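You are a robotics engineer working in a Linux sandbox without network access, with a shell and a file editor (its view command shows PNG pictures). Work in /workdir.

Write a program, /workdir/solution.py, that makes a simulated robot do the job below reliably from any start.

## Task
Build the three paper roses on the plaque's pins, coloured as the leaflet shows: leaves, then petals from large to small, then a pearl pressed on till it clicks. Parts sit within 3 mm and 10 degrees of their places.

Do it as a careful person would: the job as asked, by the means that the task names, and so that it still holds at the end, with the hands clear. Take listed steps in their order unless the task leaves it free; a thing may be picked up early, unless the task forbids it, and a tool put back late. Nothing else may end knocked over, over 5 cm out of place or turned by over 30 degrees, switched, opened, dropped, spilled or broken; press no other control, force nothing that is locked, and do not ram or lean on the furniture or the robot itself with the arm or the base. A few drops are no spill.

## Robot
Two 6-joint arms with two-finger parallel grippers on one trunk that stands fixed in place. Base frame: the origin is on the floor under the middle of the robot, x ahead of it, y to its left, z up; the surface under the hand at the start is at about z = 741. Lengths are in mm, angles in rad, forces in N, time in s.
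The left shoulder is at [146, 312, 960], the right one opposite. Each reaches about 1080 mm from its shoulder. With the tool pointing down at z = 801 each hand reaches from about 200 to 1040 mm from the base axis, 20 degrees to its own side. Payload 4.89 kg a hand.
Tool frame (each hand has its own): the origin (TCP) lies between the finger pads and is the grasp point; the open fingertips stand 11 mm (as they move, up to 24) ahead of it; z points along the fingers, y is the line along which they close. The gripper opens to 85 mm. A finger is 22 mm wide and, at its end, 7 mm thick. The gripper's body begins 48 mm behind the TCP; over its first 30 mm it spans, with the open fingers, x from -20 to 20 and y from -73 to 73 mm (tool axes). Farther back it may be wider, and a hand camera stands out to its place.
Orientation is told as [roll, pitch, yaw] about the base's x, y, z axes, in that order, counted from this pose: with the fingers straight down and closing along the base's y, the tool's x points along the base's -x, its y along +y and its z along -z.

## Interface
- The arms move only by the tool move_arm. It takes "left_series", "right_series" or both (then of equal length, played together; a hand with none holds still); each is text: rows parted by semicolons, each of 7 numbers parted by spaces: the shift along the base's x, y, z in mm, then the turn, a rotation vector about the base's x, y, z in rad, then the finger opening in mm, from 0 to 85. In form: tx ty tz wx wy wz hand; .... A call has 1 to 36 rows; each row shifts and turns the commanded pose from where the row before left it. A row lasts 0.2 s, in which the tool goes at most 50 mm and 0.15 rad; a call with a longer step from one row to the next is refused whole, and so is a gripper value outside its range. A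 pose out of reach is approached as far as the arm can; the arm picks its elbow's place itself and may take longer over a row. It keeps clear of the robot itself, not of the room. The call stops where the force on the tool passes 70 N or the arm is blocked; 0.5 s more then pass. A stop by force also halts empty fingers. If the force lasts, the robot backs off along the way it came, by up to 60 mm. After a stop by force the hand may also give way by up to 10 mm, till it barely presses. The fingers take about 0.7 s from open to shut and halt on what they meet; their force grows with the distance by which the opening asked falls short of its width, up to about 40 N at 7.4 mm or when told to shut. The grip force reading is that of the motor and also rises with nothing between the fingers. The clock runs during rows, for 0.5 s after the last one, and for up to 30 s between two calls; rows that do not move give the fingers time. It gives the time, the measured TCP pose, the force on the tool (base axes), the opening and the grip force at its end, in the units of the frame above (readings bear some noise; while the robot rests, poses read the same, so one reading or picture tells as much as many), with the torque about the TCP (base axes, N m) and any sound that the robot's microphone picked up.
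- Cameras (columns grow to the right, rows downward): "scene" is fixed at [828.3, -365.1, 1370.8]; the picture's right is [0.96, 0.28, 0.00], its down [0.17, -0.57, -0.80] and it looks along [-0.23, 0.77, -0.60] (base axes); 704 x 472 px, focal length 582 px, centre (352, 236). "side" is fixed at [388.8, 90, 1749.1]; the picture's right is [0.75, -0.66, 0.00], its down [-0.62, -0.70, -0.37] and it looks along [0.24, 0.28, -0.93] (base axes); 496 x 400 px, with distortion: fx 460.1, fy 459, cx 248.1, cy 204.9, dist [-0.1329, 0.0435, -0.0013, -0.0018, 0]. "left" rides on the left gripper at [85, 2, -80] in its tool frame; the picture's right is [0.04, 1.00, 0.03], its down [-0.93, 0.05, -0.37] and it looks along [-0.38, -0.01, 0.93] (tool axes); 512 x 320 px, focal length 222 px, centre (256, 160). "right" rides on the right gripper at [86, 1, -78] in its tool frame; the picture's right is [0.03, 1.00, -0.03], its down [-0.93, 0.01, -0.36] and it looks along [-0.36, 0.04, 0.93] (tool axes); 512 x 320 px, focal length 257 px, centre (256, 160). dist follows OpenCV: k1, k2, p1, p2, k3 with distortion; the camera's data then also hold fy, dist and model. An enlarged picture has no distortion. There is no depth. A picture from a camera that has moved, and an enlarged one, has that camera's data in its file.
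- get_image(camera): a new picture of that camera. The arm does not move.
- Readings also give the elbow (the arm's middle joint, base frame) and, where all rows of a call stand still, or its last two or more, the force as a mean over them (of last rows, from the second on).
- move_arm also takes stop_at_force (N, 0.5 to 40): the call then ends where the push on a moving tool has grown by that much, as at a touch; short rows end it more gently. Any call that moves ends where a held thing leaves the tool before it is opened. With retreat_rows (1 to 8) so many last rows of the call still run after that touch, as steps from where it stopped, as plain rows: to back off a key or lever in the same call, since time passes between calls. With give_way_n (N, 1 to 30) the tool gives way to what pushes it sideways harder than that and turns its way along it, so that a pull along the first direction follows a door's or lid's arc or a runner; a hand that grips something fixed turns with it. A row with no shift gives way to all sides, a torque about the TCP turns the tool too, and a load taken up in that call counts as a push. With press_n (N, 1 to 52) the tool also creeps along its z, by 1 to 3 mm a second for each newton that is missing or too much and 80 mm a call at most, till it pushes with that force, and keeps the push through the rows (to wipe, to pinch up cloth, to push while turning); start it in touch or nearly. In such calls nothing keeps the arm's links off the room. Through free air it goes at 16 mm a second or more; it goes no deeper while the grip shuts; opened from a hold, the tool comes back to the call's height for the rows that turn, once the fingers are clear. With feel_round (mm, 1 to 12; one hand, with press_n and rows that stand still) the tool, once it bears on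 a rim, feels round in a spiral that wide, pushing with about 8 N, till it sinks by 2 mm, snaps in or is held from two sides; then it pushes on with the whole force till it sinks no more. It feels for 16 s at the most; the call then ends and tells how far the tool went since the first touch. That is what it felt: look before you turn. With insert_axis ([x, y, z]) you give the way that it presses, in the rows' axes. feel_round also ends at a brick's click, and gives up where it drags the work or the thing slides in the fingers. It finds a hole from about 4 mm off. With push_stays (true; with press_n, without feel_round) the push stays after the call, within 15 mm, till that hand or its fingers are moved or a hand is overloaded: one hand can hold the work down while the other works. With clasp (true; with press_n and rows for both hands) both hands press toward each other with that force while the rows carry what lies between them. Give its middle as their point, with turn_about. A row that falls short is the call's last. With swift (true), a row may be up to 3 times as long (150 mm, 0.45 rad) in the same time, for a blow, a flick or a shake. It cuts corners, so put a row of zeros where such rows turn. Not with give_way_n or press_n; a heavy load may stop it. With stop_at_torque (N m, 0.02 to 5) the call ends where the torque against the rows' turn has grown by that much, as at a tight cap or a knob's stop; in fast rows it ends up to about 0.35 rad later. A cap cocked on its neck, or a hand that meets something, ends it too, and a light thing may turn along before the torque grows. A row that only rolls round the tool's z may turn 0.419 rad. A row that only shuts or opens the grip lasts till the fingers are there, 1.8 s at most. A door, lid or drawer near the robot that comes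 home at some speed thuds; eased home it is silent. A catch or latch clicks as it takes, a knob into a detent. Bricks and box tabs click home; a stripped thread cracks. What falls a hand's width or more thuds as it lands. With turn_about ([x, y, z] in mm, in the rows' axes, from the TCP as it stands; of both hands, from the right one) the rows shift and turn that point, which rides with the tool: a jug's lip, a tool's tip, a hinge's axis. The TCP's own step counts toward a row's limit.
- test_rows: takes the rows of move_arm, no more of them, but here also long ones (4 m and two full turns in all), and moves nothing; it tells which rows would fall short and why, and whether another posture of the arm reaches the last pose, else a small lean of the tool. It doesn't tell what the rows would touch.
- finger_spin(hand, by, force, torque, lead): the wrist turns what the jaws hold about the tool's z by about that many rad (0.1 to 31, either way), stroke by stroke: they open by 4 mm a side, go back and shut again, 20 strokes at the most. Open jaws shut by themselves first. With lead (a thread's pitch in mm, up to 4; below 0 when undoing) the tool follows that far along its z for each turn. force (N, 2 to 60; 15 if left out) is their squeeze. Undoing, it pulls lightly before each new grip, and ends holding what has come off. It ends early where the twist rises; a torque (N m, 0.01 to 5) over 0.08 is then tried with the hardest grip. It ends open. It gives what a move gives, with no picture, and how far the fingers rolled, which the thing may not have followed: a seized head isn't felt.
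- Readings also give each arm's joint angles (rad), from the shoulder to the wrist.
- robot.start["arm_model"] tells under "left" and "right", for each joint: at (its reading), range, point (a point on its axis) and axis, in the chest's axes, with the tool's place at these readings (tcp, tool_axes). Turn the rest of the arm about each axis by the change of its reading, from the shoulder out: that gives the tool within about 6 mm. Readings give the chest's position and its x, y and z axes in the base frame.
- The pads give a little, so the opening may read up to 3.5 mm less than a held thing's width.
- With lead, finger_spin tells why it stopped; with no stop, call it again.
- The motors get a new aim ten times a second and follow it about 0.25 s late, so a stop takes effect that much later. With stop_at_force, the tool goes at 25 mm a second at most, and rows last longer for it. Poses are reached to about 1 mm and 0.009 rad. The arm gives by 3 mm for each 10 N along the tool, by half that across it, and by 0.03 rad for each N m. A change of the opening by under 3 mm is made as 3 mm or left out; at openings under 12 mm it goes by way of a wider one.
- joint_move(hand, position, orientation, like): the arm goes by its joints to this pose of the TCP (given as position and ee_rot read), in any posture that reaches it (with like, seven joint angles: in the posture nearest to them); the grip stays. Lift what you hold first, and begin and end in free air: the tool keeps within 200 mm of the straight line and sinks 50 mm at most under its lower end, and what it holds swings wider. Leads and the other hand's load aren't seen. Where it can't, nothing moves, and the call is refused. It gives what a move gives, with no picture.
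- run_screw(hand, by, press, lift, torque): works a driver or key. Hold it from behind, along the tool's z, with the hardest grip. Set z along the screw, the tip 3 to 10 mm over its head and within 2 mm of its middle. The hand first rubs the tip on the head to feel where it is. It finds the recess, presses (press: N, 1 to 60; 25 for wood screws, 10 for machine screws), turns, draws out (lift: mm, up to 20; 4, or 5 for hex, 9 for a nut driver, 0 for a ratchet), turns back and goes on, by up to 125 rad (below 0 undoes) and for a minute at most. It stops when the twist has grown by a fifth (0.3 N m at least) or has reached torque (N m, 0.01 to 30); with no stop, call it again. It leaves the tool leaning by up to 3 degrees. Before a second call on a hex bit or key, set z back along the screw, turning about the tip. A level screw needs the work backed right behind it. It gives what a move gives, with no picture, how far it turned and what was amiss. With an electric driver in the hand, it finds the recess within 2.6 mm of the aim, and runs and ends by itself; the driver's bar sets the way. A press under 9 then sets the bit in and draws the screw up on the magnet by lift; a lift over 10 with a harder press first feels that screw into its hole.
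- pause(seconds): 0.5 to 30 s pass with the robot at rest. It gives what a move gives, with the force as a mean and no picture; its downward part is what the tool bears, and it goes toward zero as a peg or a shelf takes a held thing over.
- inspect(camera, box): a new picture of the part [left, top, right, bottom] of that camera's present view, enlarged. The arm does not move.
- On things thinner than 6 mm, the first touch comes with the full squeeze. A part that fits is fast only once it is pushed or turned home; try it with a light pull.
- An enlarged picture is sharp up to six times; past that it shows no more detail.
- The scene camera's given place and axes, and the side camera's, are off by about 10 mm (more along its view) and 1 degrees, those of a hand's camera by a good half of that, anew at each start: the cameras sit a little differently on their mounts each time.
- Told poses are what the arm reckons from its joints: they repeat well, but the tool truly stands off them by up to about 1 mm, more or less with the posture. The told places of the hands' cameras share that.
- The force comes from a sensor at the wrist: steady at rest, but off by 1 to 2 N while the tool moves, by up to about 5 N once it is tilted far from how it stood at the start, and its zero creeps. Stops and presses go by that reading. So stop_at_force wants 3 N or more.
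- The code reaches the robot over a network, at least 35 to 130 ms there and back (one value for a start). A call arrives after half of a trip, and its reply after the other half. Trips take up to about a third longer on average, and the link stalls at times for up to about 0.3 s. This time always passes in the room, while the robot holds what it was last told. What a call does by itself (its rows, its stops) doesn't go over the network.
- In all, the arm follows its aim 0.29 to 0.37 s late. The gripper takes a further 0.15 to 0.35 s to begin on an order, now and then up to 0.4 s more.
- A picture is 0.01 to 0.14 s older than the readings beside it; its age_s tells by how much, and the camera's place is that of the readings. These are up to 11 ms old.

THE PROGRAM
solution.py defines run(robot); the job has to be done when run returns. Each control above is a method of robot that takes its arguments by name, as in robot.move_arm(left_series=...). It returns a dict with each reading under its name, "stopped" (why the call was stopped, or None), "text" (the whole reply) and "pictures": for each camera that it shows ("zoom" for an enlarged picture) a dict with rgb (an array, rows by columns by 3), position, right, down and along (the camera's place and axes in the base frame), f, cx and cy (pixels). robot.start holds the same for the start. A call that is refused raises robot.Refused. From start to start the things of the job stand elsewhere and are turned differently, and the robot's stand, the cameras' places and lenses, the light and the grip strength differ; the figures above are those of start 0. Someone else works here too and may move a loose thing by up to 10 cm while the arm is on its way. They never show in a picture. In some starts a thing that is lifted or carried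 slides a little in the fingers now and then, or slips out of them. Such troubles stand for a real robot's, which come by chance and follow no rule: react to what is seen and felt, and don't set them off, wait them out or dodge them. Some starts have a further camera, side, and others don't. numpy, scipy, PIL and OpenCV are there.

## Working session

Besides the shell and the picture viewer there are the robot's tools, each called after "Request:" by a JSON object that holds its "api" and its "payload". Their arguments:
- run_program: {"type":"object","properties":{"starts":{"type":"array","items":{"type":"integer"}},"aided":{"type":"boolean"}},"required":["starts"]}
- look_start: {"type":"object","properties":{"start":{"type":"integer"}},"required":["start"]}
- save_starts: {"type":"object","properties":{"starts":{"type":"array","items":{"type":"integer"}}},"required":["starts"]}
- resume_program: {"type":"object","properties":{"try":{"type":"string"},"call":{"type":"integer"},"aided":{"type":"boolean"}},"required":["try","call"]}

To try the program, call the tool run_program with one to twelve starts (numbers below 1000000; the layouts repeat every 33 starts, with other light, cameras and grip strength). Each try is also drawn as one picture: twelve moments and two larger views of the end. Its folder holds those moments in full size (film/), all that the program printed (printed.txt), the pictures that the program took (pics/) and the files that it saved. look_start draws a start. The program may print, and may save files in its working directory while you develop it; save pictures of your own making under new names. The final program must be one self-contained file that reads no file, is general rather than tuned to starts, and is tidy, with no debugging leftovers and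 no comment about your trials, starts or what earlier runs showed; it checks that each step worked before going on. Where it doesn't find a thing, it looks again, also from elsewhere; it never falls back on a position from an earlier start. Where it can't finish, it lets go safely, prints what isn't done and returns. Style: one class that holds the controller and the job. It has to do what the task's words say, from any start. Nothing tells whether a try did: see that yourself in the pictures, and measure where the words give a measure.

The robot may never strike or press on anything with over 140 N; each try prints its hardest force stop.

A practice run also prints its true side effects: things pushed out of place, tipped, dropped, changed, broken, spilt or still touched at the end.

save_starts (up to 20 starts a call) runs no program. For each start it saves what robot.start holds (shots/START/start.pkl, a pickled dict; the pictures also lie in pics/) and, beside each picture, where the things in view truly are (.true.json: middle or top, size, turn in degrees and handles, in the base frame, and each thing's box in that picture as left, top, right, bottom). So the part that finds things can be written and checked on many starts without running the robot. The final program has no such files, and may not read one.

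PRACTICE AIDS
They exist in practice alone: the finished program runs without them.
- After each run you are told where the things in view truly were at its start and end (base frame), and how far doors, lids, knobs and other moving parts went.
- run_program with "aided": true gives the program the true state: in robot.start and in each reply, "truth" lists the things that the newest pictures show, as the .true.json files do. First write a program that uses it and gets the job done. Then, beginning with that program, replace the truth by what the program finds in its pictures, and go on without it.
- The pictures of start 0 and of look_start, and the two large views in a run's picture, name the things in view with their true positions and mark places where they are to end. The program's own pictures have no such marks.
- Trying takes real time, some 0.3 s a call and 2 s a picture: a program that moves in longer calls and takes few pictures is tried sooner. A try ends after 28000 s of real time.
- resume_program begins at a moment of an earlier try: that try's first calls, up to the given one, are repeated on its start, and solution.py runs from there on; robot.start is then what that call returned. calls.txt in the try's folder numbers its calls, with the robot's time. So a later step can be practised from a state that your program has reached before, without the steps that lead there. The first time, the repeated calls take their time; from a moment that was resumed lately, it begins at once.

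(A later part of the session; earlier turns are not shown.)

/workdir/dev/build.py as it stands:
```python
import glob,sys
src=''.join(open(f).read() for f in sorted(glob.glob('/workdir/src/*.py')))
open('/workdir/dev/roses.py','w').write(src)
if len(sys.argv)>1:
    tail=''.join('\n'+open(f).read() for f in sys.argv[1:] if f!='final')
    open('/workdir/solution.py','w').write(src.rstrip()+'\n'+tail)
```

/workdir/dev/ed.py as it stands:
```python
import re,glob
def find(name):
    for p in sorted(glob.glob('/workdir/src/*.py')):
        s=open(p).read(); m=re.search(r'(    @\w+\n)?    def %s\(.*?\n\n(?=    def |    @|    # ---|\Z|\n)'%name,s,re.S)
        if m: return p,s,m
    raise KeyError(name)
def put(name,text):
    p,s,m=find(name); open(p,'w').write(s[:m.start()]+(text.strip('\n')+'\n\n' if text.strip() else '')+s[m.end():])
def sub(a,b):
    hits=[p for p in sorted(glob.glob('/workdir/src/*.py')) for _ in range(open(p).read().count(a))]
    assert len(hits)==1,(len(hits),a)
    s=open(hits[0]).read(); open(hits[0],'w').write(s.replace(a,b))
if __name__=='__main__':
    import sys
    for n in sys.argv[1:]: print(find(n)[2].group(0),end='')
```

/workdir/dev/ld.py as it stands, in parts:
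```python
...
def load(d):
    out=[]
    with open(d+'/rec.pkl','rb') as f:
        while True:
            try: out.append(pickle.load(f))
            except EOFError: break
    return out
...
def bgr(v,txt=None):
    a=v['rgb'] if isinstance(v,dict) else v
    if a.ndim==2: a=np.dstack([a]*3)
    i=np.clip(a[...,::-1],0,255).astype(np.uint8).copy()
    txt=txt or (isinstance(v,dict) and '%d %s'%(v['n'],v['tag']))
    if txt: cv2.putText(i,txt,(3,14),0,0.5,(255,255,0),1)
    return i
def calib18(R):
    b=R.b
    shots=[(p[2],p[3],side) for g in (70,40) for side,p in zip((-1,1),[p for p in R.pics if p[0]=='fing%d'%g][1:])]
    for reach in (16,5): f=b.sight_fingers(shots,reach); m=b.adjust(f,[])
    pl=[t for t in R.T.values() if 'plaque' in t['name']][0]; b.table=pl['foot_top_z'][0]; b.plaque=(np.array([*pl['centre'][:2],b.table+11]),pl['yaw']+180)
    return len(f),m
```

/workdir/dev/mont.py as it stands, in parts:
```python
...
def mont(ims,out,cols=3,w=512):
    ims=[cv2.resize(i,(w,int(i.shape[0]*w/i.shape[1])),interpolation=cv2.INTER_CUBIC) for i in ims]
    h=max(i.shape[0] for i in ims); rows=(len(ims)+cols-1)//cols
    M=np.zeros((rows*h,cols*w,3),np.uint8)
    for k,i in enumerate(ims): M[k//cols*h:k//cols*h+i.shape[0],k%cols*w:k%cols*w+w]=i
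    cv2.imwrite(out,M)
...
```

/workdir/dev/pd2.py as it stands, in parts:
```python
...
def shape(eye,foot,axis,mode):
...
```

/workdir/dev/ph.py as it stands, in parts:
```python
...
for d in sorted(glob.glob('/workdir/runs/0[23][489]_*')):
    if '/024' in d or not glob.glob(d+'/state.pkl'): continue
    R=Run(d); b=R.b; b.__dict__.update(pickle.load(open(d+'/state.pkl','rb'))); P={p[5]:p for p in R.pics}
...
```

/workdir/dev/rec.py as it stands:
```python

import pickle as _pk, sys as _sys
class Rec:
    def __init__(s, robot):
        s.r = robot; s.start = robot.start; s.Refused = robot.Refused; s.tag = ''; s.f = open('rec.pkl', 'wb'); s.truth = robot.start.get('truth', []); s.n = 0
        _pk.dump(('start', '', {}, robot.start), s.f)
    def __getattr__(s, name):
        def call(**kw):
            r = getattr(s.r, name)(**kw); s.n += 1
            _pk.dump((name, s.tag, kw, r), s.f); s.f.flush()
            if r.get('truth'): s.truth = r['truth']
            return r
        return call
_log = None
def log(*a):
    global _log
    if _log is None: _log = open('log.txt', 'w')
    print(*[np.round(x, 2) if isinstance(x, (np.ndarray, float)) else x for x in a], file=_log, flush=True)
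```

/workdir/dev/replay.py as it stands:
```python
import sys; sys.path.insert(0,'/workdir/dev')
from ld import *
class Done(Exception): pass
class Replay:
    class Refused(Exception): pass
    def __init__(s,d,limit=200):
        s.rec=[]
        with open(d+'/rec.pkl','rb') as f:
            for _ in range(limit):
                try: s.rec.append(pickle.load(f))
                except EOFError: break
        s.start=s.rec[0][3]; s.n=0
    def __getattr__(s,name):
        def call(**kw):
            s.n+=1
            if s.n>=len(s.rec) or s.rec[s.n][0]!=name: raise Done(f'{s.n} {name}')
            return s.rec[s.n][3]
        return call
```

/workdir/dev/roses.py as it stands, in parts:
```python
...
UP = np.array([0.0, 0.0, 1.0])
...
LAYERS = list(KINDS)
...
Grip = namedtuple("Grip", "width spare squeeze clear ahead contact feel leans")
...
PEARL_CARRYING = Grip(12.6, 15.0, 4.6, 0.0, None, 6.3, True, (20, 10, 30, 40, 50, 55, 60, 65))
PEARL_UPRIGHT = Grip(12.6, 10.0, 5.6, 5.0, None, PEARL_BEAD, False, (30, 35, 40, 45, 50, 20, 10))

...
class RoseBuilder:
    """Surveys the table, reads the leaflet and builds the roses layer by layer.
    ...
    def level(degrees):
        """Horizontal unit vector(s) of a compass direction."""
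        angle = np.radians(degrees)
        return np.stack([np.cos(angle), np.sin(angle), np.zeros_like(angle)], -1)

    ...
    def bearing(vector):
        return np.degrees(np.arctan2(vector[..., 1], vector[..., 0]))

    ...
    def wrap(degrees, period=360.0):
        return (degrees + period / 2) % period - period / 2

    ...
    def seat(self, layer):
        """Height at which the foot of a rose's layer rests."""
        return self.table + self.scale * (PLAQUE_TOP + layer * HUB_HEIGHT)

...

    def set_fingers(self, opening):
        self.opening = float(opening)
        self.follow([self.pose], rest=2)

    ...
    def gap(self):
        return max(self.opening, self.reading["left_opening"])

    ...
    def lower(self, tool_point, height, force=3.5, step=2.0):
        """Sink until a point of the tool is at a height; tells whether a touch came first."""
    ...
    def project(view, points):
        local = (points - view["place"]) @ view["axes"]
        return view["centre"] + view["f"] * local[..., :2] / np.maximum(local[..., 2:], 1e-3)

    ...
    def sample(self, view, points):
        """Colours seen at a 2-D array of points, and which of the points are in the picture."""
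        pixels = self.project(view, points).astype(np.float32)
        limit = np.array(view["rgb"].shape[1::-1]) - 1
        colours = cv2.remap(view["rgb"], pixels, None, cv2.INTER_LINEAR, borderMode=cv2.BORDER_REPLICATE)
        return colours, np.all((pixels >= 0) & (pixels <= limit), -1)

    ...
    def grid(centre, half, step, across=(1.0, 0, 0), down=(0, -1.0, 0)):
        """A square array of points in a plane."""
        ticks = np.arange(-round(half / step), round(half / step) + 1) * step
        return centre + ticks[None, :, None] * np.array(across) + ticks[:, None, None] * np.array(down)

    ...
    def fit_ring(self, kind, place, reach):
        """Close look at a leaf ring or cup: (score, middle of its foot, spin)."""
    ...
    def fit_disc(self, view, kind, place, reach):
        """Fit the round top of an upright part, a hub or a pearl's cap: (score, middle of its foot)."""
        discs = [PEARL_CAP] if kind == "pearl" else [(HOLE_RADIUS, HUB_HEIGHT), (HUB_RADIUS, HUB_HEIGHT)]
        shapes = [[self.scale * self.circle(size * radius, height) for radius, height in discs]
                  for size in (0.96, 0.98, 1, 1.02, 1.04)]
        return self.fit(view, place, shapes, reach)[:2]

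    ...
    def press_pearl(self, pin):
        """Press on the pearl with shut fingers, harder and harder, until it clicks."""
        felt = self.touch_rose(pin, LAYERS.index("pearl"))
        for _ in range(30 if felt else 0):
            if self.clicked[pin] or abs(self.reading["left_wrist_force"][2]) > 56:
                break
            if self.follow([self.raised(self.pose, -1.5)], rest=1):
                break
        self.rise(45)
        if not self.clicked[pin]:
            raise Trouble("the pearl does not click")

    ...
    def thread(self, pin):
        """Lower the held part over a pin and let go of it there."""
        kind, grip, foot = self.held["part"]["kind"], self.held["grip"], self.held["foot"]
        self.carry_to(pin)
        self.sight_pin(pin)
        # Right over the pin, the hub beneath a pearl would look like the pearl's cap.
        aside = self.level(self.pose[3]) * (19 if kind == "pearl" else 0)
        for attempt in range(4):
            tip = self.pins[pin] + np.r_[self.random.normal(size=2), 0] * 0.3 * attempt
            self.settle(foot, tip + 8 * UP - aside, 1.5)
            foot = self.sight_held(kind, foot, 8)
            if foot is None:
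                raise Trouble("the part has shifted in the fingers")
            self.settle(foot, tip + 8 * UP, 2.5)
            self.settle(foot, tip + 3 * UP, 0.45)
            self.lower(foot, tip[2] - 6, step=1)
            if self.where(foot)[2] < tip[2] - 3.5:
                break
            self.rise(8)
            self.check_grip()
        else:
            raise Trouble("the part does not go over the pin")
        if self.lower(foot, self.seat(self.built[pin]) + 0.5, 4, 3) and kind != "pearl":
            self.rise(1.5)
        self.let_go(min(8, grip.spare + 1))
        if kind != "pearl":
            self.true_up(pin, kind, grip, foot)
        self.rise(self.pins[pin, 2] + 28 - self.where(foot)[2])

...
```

```bash
cd /workdir && cat > /tmp/t9.py <<'E'
import sys,json; sys.path.insert(0,'/workdir/dev')
from replay import *
b=RoseBuilder(Replay('runs/042_start272600',2)); ims=[]
for d,pin,table,yaw,s in (('045_start263344',(756,310),732.4,-93,.97),('045_start212129',(742,153),736.4,-101,.99)):
    b.scale=s; b.table=table; L=[]
    for f in sorted(glob.glob('runs/'+d+'/pics/*_zoom.json')):
        n=int(f.split('/')[-1][:3]); j=json.load(open(f))
        if n<290: continue
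        v={'edges':{},'f':j['f'] if 'f' in j else j['fx'],'place':np.array(j['position']),'axes':np.array([j['right'],j['down'],j['along']]).T,'centre':np.array([j['cx'],j['cy']])-.5}
        P=np.array([*pin,b.seat(3)]); p=b.project(v,P); im=cv2.imread(f[:-4]+'png')
        if not(0<p[0]<im.shape[1] and 0<p[1]<im.shape[0] and np.linalg.norm(P-v['place'])<260): continue
        v['rgb']=im[...,::-1].astype(np.float32)
        c=b.fit_disc(v,'small',P,10)[1]
        L.append(bgr(b.sample(v,b.grid(c+7*UP,22,0.14,b.level(yaw*1.),b.level(yaw-90.)))[0],'%d h%.0f'%(n,b.bearing(v['axes'][:,0])+90)))
    print(len(L)); ims+=L[-8:]
mont(ims,'/tmp/m.png',4,315)
E
python3 /tmp/t9.py
```

```text
11
10
```

View /tmp/m.png

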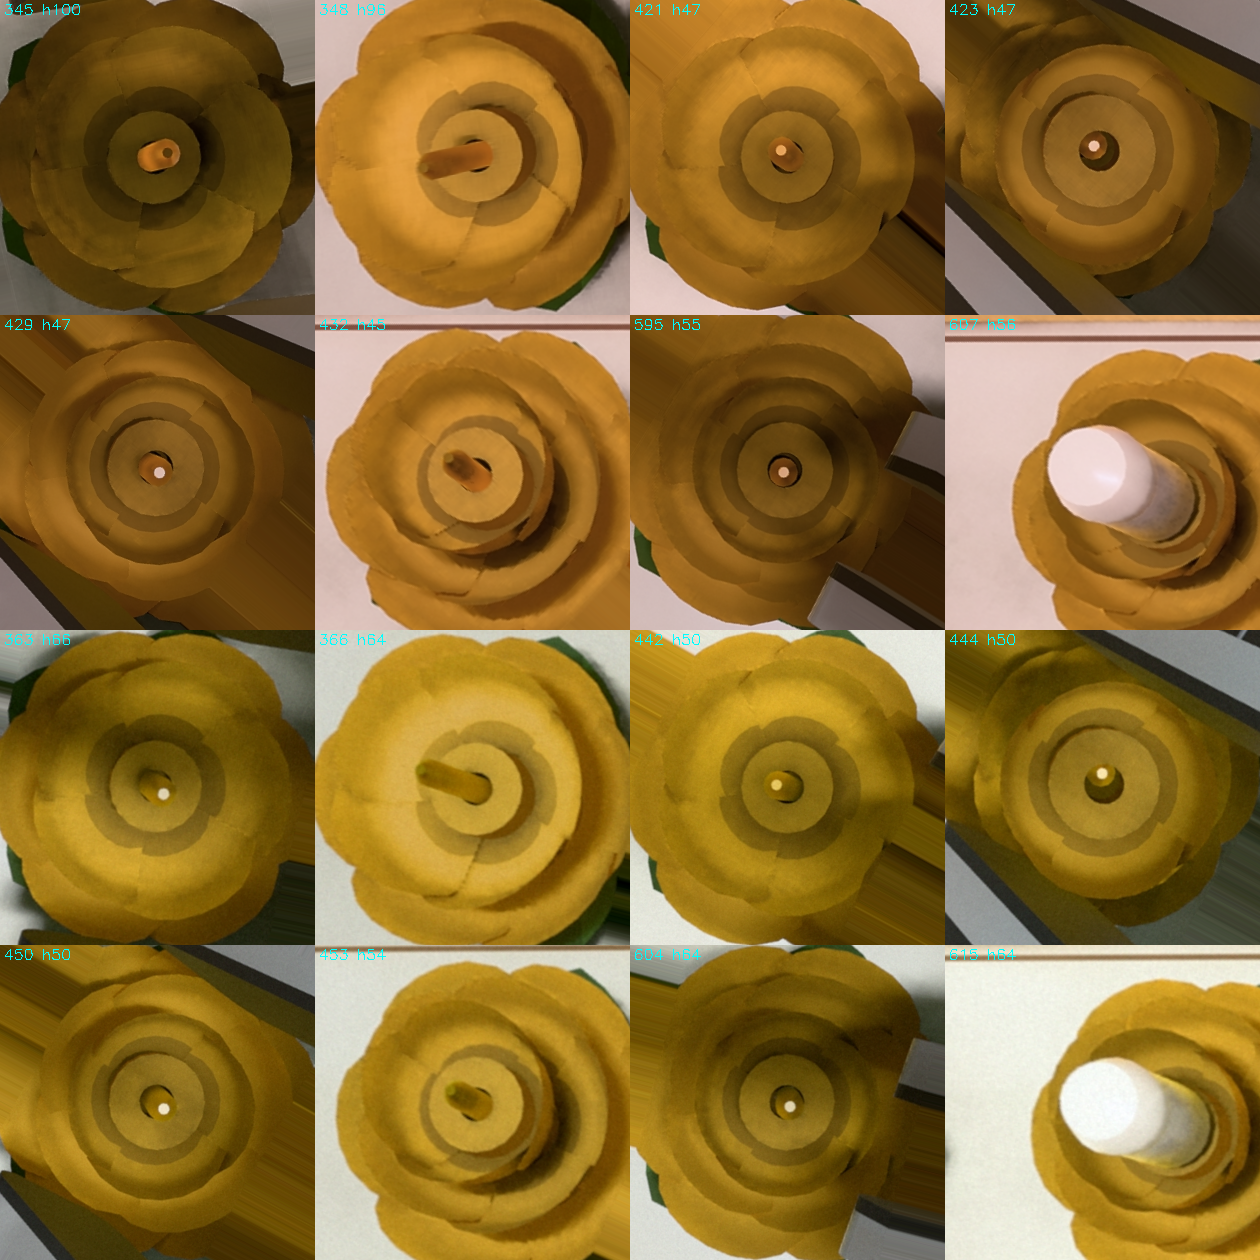

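```bash
cd /workdir && cat > /tmp/t10.py <<'E'
import sys,json,os; sys.path.insert(0,'/workdir/dev')
from replay import *
b=RoseBuilder(Replay('runs/042_start272600',2))
for d,pin,table,yaw,s,ns in (('045_start263344',(756,310),732.4,-93,.97,(429,595)),('045_start212129',(742,153),736.4,-101,.99,(450,604))):
    b.scale=s; b.table=table
    for n in ns:
        f='runs/%s/pics/%d_zoom.json'%(d,n); j=json.load(open(f))
        v={'rgb':cv2.imread(f[:-4]+'png')[...,::-1].astype(np.float32),'edges':{},'f':j['f'] if 'f' in j else j['fx'],'place':np.array(j['position']),'axes':np.array([j['right'],j['down'],j['along']]).T,'centre':np.array([j['cx'],j['cy']])-.5}
        b.zoom=lambda *a:v; r=b.fit_ring('small',np.array([*pin,b.seat(3)]),10); print(d,n,round(r[0],2),b.wrap(r[2]-yaw,90))
for d in sorted(glob.glob('runs/04[024]_*')+glob.glob('runs/03[48]_*')):
    if not os.path.exists(d+'/state.pkl'): continue
    st=pickle.load(open(d+'/state.pkl','rb')); last={}
    for n,(name,tag,kw,rep) in enumerate(load(d)):
        ch=[]
        for t in rep.get('truth') or []:
            k=t['name'].split()[0]
            if k not in LAYERS[:4]: continue
            dd=np.linalg.norm(st['pins'][:,:2]-t['centre'][:2],axis=1); i=dd.argmin()
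            if dd[i]<3 and abs(t['foot_top_z'][0]-st['table']-st['scale']*(11.6+5.85*LAYERS.index(k)))<1.5:
                if (k,i) in last and abs(b.wrap(t['yaw']-last[k,i]))>=3: ch.append((k,int(i),b.wrap(t['yaw']-last[k,i])))
                last[k,i]=t['yaw']
        if ch and 'left_opening' in rep and (len(ch)>1 or rep['left_opening']<20 or tag!='set_fingers'): print(d[5:],n,tag,ch,rep['left_opening'],rep['left_wrist_force'],'snap' in rep['text'])
E
timeout 570 python3 /tmp/t10.py
```

```text
045_start263344 429 0.32 3.0
045_start263344 595 0.33 -1.0
045_start212129 450 0.43 1.0
045_start212129 604 0.29 1.0
034_start132 168 set_fingers [('leaf', 2, 4.0)] 18.8 [1.5, -0.3, 1.9] False
034_start134 567 thread [('small', 2, -4.0)] 20.4 [-0.5, -0.1, 0.9] False
034_start135 545 thread [('small', 1, -9.0)] 20.7 [0.3, -0.1, 1.5] False
034_start158 497 lower [('medium', 1, 3.0), ('small', 1, 3.0)] 12.7 [0.8, -0.2, 2.3] False
038_start158 496 thread [('small', 0, 7.0)] 21.6 [1.1, 0.3, -1.2] False
038_start158 545 set_fingers [('medium', 1, 3.0), ('small', 1, 3.0)] 20.8 [0.2, 0.1, -0.7] False
038_start158 619 lower [('medium', 2, 4.0)] 12.7 [-0.1, 0.8, 0.1] False
038_start24518 377 true_up [('small', 0, 9.0)] 26.3 [-0.6, -0.4, -0.3] False
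040_start863153 558 lower [('small', 1, 3.0)] 12.5 [-0.4, -0.9, 0.1] False
040_start863153 561 thread [('small', 1, -4.0)] 21.1 [-0.1, 0.3, -0.9] False
042_start272600 647 thread [('small', 2, -3.0)] 21.7 [0.5, -1.4, -2.1] False
044_start648207 632 thread [('small', 2, -4.0)] 21.2 [-1.0, -0.6, -0.9] False
044_start977485 147 true_up [('leaf', 1, -7.0)] 13.3 [-0.7, 0.6, 1.1] False
```

```bash
cd /workdir && python3 - <<'E'
import sys; sys.path.insert(0,'dev')
from ed import *
sub("PEARL_UPRIGHT = Grip(12.6, 10.0, 5.6, 5.0,","PEARL_UPRIGHT = Grip(12.6, 10.0, 5.6, 7.0,")
sub("self.lower(foot, tip[2] - 6, step=1)","self.lower(foot, tip[2] - (5 if kind == \"pearl\" else 6), step=1)")
sub('''        if self.lower(foot, self.seat(self.built[pin]) + 0.5, 4, 3) and kind != "pearl":
''','''        # A pearl is let go just over its seat, where the fingers are still clear of the petals.
        if kind != "pearl" and self.lower(foot, self.seat(self.built[pin]) + 0.5, 4, 3):
''')
E
python3 dev/build.py && python3 dev/build.py dev/rec.py dev/trace.py
```

```text
(no output)
```

Request:
{"api": "run_program", "payload": {"starts": [263344,212129,216648,158], "aided": true}}

```text
start 263344: the program ran to its end; ended at 986 s after 639 calls; force stops 0; side effects: none; picture: runs/046_start263344/film.png
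truly, at the start (base frame, mm): leaf ring middle [834.0, 371.0, 737.0], turned 165.0 degrees; leaf ring middle [725.0, 544.0, 737.0], turned 46.0 degrees; leaf ring middle [976.0, 368.0, 737.0], turned -83.0 degrees; large petal cup middle [608.0, 217.0, 738.0], turned -160.0 degrees; large petal cup middle [940.0, 245.0, 738.0], turned 16.0 degrees; large petal cup middle [840.0, 228.0, 738.0], turned -98.0 degrees; medium petal cup middle [897.0, 425.0, 739.0], turned -113.0 degrees; medium petal cup middle [899.0, 332.0, 739.0], turned 134.0 degrees; medium petal cup middle [593.0, 467.0, 739.0], turned 65.0 degrees; small petal cup middle [713.0, 155.0, 739.0], turned 76.0 degrees; small petal cup middle [661.0, 340.0, 739.0], turned 71.0 degrees; small petal cup middle [785.0, 90.0, 739.0], turned -129.0 degrees; pearl stud middle [903.0, 479.0, 738.0], turned -88.0 degrees; pearl stud middle [841.0, 498.0, 738.0], turned -84.0 degrees; pearl stud middle [640.0, 70.0, 738.0], turned 103.0 degrees; street lamp middle [623.0, -47.0, 781.0], turned -133.0 degrees
truly, at the end (base frame, mm): leaf ring middle [760.0, 380.0, 748.0], turned 122.0 degrees; leaf ring middle [752.0, 239.0, 748.0], turned 49.0 degrees; leaf ring middle [756.0, 309.0, 748.0], turned -96.0 degrees; large petal cup middle [759.0, 380.0, 755.0], turned -153.0 degrees; large petal cup middle [756.0, 309.0, 755.0], turned 28.0 degrees; large petal cup middle [752.0, 239.0, 755.0], turned -33.0 degrees; medium petal cup middle [759.0, 380.0, 761.0], turned -90.0 degrees; medium petal cup middle [756.0, 309.0, 761.0], turned -166.0 degrees; medium petal cup middle [752.0, 239.0, 761.0], turned 53.0 degrees; small petal cup middle [760.0, 380.0, 767.0], turned 90.0 degrees; small petal cup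 middle [755.0, 310.0, 767.0], turned 86.0 degrees; small petal cup middle [752.0, 239.0, 767.0], turned -93.0 degrees; pearl stud middle [756.0, 310.0, 775.0], turned 47.0 degrees; pearl stud middle [760.0, 380.0, 775.0], turned 45.0 degrees; pearl stud middle [752.0, 239.0, 775.0], turned 49.0 degrees; door plaque middle [746.0, 310.0, 753.0], turned -93.0 degrees
all three roses are built
spin [-1, -2, -3, 0, 1, 0, 3, -1, 2, 3, -1, 0] tilt 0

start 212129: the program ran to its end; ended at 892 s after 623 calls; force stops 0; side effects: none; picture: runs/046_start212129/film.png
truly, at the start (base frame, mm): leaf ring middle [595.0, 186.0, 741.0], turned 101.0 degrees; leaf ring middle [899.0, 326.0, 741.0], turned -48.0 degrees; leaf ring middle [909.0, -74.0, 741.0], turned -138.0 degrees; large petal cup middle [616.0, 287.0, 742.0], turned 160.0 degrees; large petal cup middle [758.0, -72.0, 742.0], turned 109.0 degrees; large petal cup middle [802.0, 351.0, 742.0], turned 112.0 degrees; medium petal cup middle [723.0, 376.0, 743.0], turned 125.0 degrees; medium petal cup middle [578.0, 47.0, 743.0], turned -40.0 degrees; medium petal cup middle [671.0, 344.0, 743.0], turned 77.0 degrees; small petal cup middle [852.0, -84.0, 743.0], turned -180.0 degrees; small petal cup middle [869.0, 235.0, 743.0], turned 33.0 degrees; small petal cup middle [822.0, 116.0, 743.0], turned -80.0 degrees; pearl stud middle [823.0, -36.0, 743.0], turned -60.0 degrees; pearl stud middle [690.0, -6.0, 743.0], turned 132.0 degrees; pearl stud middle [652.0, 118.0, 743.0], turned 74.0 degrees; street lamp middle [649.0, -238.0, 781.0], turned -130.0 degrees
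truly, at the end (base frame, mm): leaf ring middle [756.0, 224.0, 752.0], turned 114.0 degrees; leaf ring middle [742.0, 153.0, 752.0], turned -30.0 degrees; leaf ring middle [729.0, 82.0, 752.0], turned -102.0 degrees; large petal cup middle [756.0, 223.0, 759.0], turned 141.0 degrees; large petal cup middle [742.0, 153.0, 759.0], turned 140.0 degrees; large petal cup middle [729.0, 82.0, 759.0], turned 140.0 degrees; medium petal cup middle [755.0, 224.0, 765.0], turned -167.0 degrees; medium petal cup middle [742.0, 154.0, 765.0], turned -29.0 degrees; medium petal cup middle [729.0, 82.0, 765.0], turned 116.0 degrees; small petal cup middle [755.0, 224.0, 771.0], turned 169.0 degrees; small petal cup middle [742.0, 153.0, 771.0], turned -10.0 degrees; small petal cup middle [729.0, 82.0, 771.0], turned -100.0 degrees; pearl stud middle [728.0, 82.0, 780.0], turned 64.0 degrees; pearl stud middle [742.0, 153.0, 780.0], turned 92.0 degrees; pearl stud middle [755.0, 224.0, 780.0], turned 68.0 degrees; door plaque middle [733.0, 155.0, 757.0], turned -101.0 degrees
all three roses are built
spin [-1, -1, -1, 2, 1, 1, 6, 0, 1, 0, 1, 1] tilt 0

start 216648: the program ran to its end; ended at 876 s after 616 calls; force stops 0; side effects: none; picture: runs/046_start216648/film.png
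truly, at the start (base frame, mm): leaf ring middle [405.0, 283.0, 739.0], turned -43.0 degrees; leaf ring middle [584.0, 549.0, 739.0], turned -93.0 degrees; leaf ring middle [359.0, 439.0, 739.0], turned -136.0 degrees; large petal cup middle [787.0, 300.0, 740.0], turned 92.0 degrees; large petal cup middle [443.0, 398.0, 740.0], turned -44.0 degrees; large petal cup middle [708.0, 299.0, 740.0], turned -144.0 degrees; medium petal cup middle [671.0, 534.0, 740.0], turned -166.0 degrees; medium petal cup middle [718.0, 468.0, 740.0], turned 140.0 degrees; medium petal cup middle [617.0, 34.0, 740.0], turned -100.0 degrees; small petal cup middle [511.0, 463.0, 741.0], turned -26.0 degrees; small petal cup middle [725.0, 186.0, 741.0], turned -10.0 degrees; small petal cup middle [397.0, 169.0, 741.0], turned 37.0 degrees; pearl stud middle [532.0, 66.0, 740.0], turned 158.0 degrees; pearl stud middle [791.0, 168.0, 740.0], turned 147.0 degrees; pearl stud middle [709.0, 62.0, 740.0], turned 18.0 degrees; short shop wall middle [610.0, -55.0, 776.0], turned -93.0 degrees
truly, at the end (base frame, mm): leaf ring middle [574.0, 313.0, 751.0], turned -19.0 degrees; leaf ring middle [573.0, 388.0, 751.0], turned -90.0 degrees; leaf ring middle [576.0, 238.0, 751.0], turned -161.0 degrees; large petal cup middle [573.0, 388.0, 758.0], turned 92.0 degrees; large petal cup middle [574.0, 313.0, 758.0], turned -30.0 degrees; large petal cup middle [576.0, 238.0, 758.0], turned -150.0 degrees; medium petal cup middle [573.0, 389.0, 764.0], turned -162.0 degrees; medium petal cup middle [574.0, 313.0, 764.0], turned 127.0 degrees; medium petal cup middle [575.0, 238.0, 764.0], turned -89.0 degrees; small petal cup middle [573.0, 389.0, 770.0], turned 1.0 degrees; small petal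 cup middle [574.0, 313.0, 770.0], turned 2.0 degrees; small petal cup middle [575.0, 238.0, 770.0], turned 1.0 degrees; pearl stud middle [574.0, 313.0, 780.0], turned 67.0 degrees; pearl stud middle [573.0, 388.0, 780.0], turned 84.0 degrees; pearl stud middle [575.0, 238.0, 780.0], turned 70.0 degrees; door plaque middle [564.0, 313.0, 756.0], turned -89.0 degrees
trouble: the part is not in the fingers
all three roses are built
spin [-2, -1, 0, 1, -1, -1, -1, 0, 0, 0, 1, 0] tilt 0

start 158: the program ran to its end; ended at 956 s after 632 calls; force stops 0; side effects: none; picture: runs/046_start158/film.png
truly, at the start (base frame, mm): leaf ring middle [887.0, 407.0, 743.0], turned -93.0 degrees; leaf ring middle [540.0, 241.0, 743.0], turned -69.0 degrees; leaf ring middle [828.0, 247.0, 743.0], turned -75.0 degrees; large petal cup middle [742.0, 428.0, 744.0], turned 10.0 degrees; large petal cup middle [911.0, 218.0, 744.0], turned 127.0 degrees; large petal cup middle [457.0, 74.0, 744.0], turned 30.0 degrees; medium petal cup middle [476.0, 485.0, 745.0], turned -62.0 degrees; medium petal cup middle [597.0, 339.0, 745.0], turned -59.0 degrees; medium petal cup middle [880.0, 44.0, 745.0], turned 47.0 degrees; small petal cup middle [795.0, 110.0, 745.0], turned 95.0 degrees; small petal cup middle [649.0, -17.0, 745.0], turned 161.0 degrees; small petal cup middle [849.0, 132.0, 745.0], turned -89.0 degrees; pearl stud middle [725.0, 38.0, 744.0], turned -117.0 degrees; pearl stud middle [813.0, 362.0, 744.0], turned -91.0 degrees; pearl stud middle [932.0, 470.0, 744.0], turned -109.0 degrees; short shop wall middle [647.0, -100.0, 781.0], turned -85.0 degrees
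truly, at the end (base frame, mm): leaf ring middle [688.0, 194.0, 755.0], turned -90.0 degrees; leaf ring middle [687.0, 269.0, 755.0], turned -93.0 degrees; leaf ring middle [687.0, 344.0, 755.0], turned -89.0 degrees; large petal cup middle [687.0, 343.0, 762.0], turned 31.0 degrees; large petal cup middle [688.0, 269.0, 762.0], turned 150.0 degrees; large petal cup middle [687.0, 194.0, 762.0], turned 29.0 degrees; medium petal cup middle [687.0, 343.0, 768.0], turned -90.0 degrees; medium petal cup middle [688.0, 269.0, 768.0], turned -18.0 degrees; medium petal cup middle [687.0, 194.0, 768.0], turned 54.0 degrees; small petal cup middle [688.0, 343.0, 774.0], turned 90.0 degrees; small petal cup middle [687.0, 269.0, 774.0], turned 90.0 degrees; small petal cup middle [688.0, 195.0, 774.0], turned -91.0 degrees; pearl stud middle [687.0, 269.0, 784.0], turned 68.0 degrees; pearl stud middle [687.0, 343.0, 784.0], turned 36.0 degrees; pearl stud middle [688.0, 194.0, 784.0], turned 81.0 degrees; door plaque middle [678.0, 269.0, 760.0], turned -90.0 degrees
all three roses are built
spin [0, -3, 1, 1, 0, -1, 0, 0, 0, 0, 0, -1] tilt 0
```

```bash
cd /workdir && python3 dev/build.py final && cp solution.py dev/final_v5.py && wc solution.py && grep -n -i -E "truth|pickle|open\(|start 0|trial|debug" solution.py; awk 'length>112' solution.py | wc -l; python3 -c "import ast;ast.parse(open('solution.py').read())"; python3 -m pyflakes solution.py 2>/dev/null; grep -n -E "^class |^def " solution.py
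```

```text
 1546  9385 81617 solution.py
0
70:class Trouble(Exception):
74:class NoRoom(Trouble):
78:class RoseBuilder:
1545:def run(robot):
```

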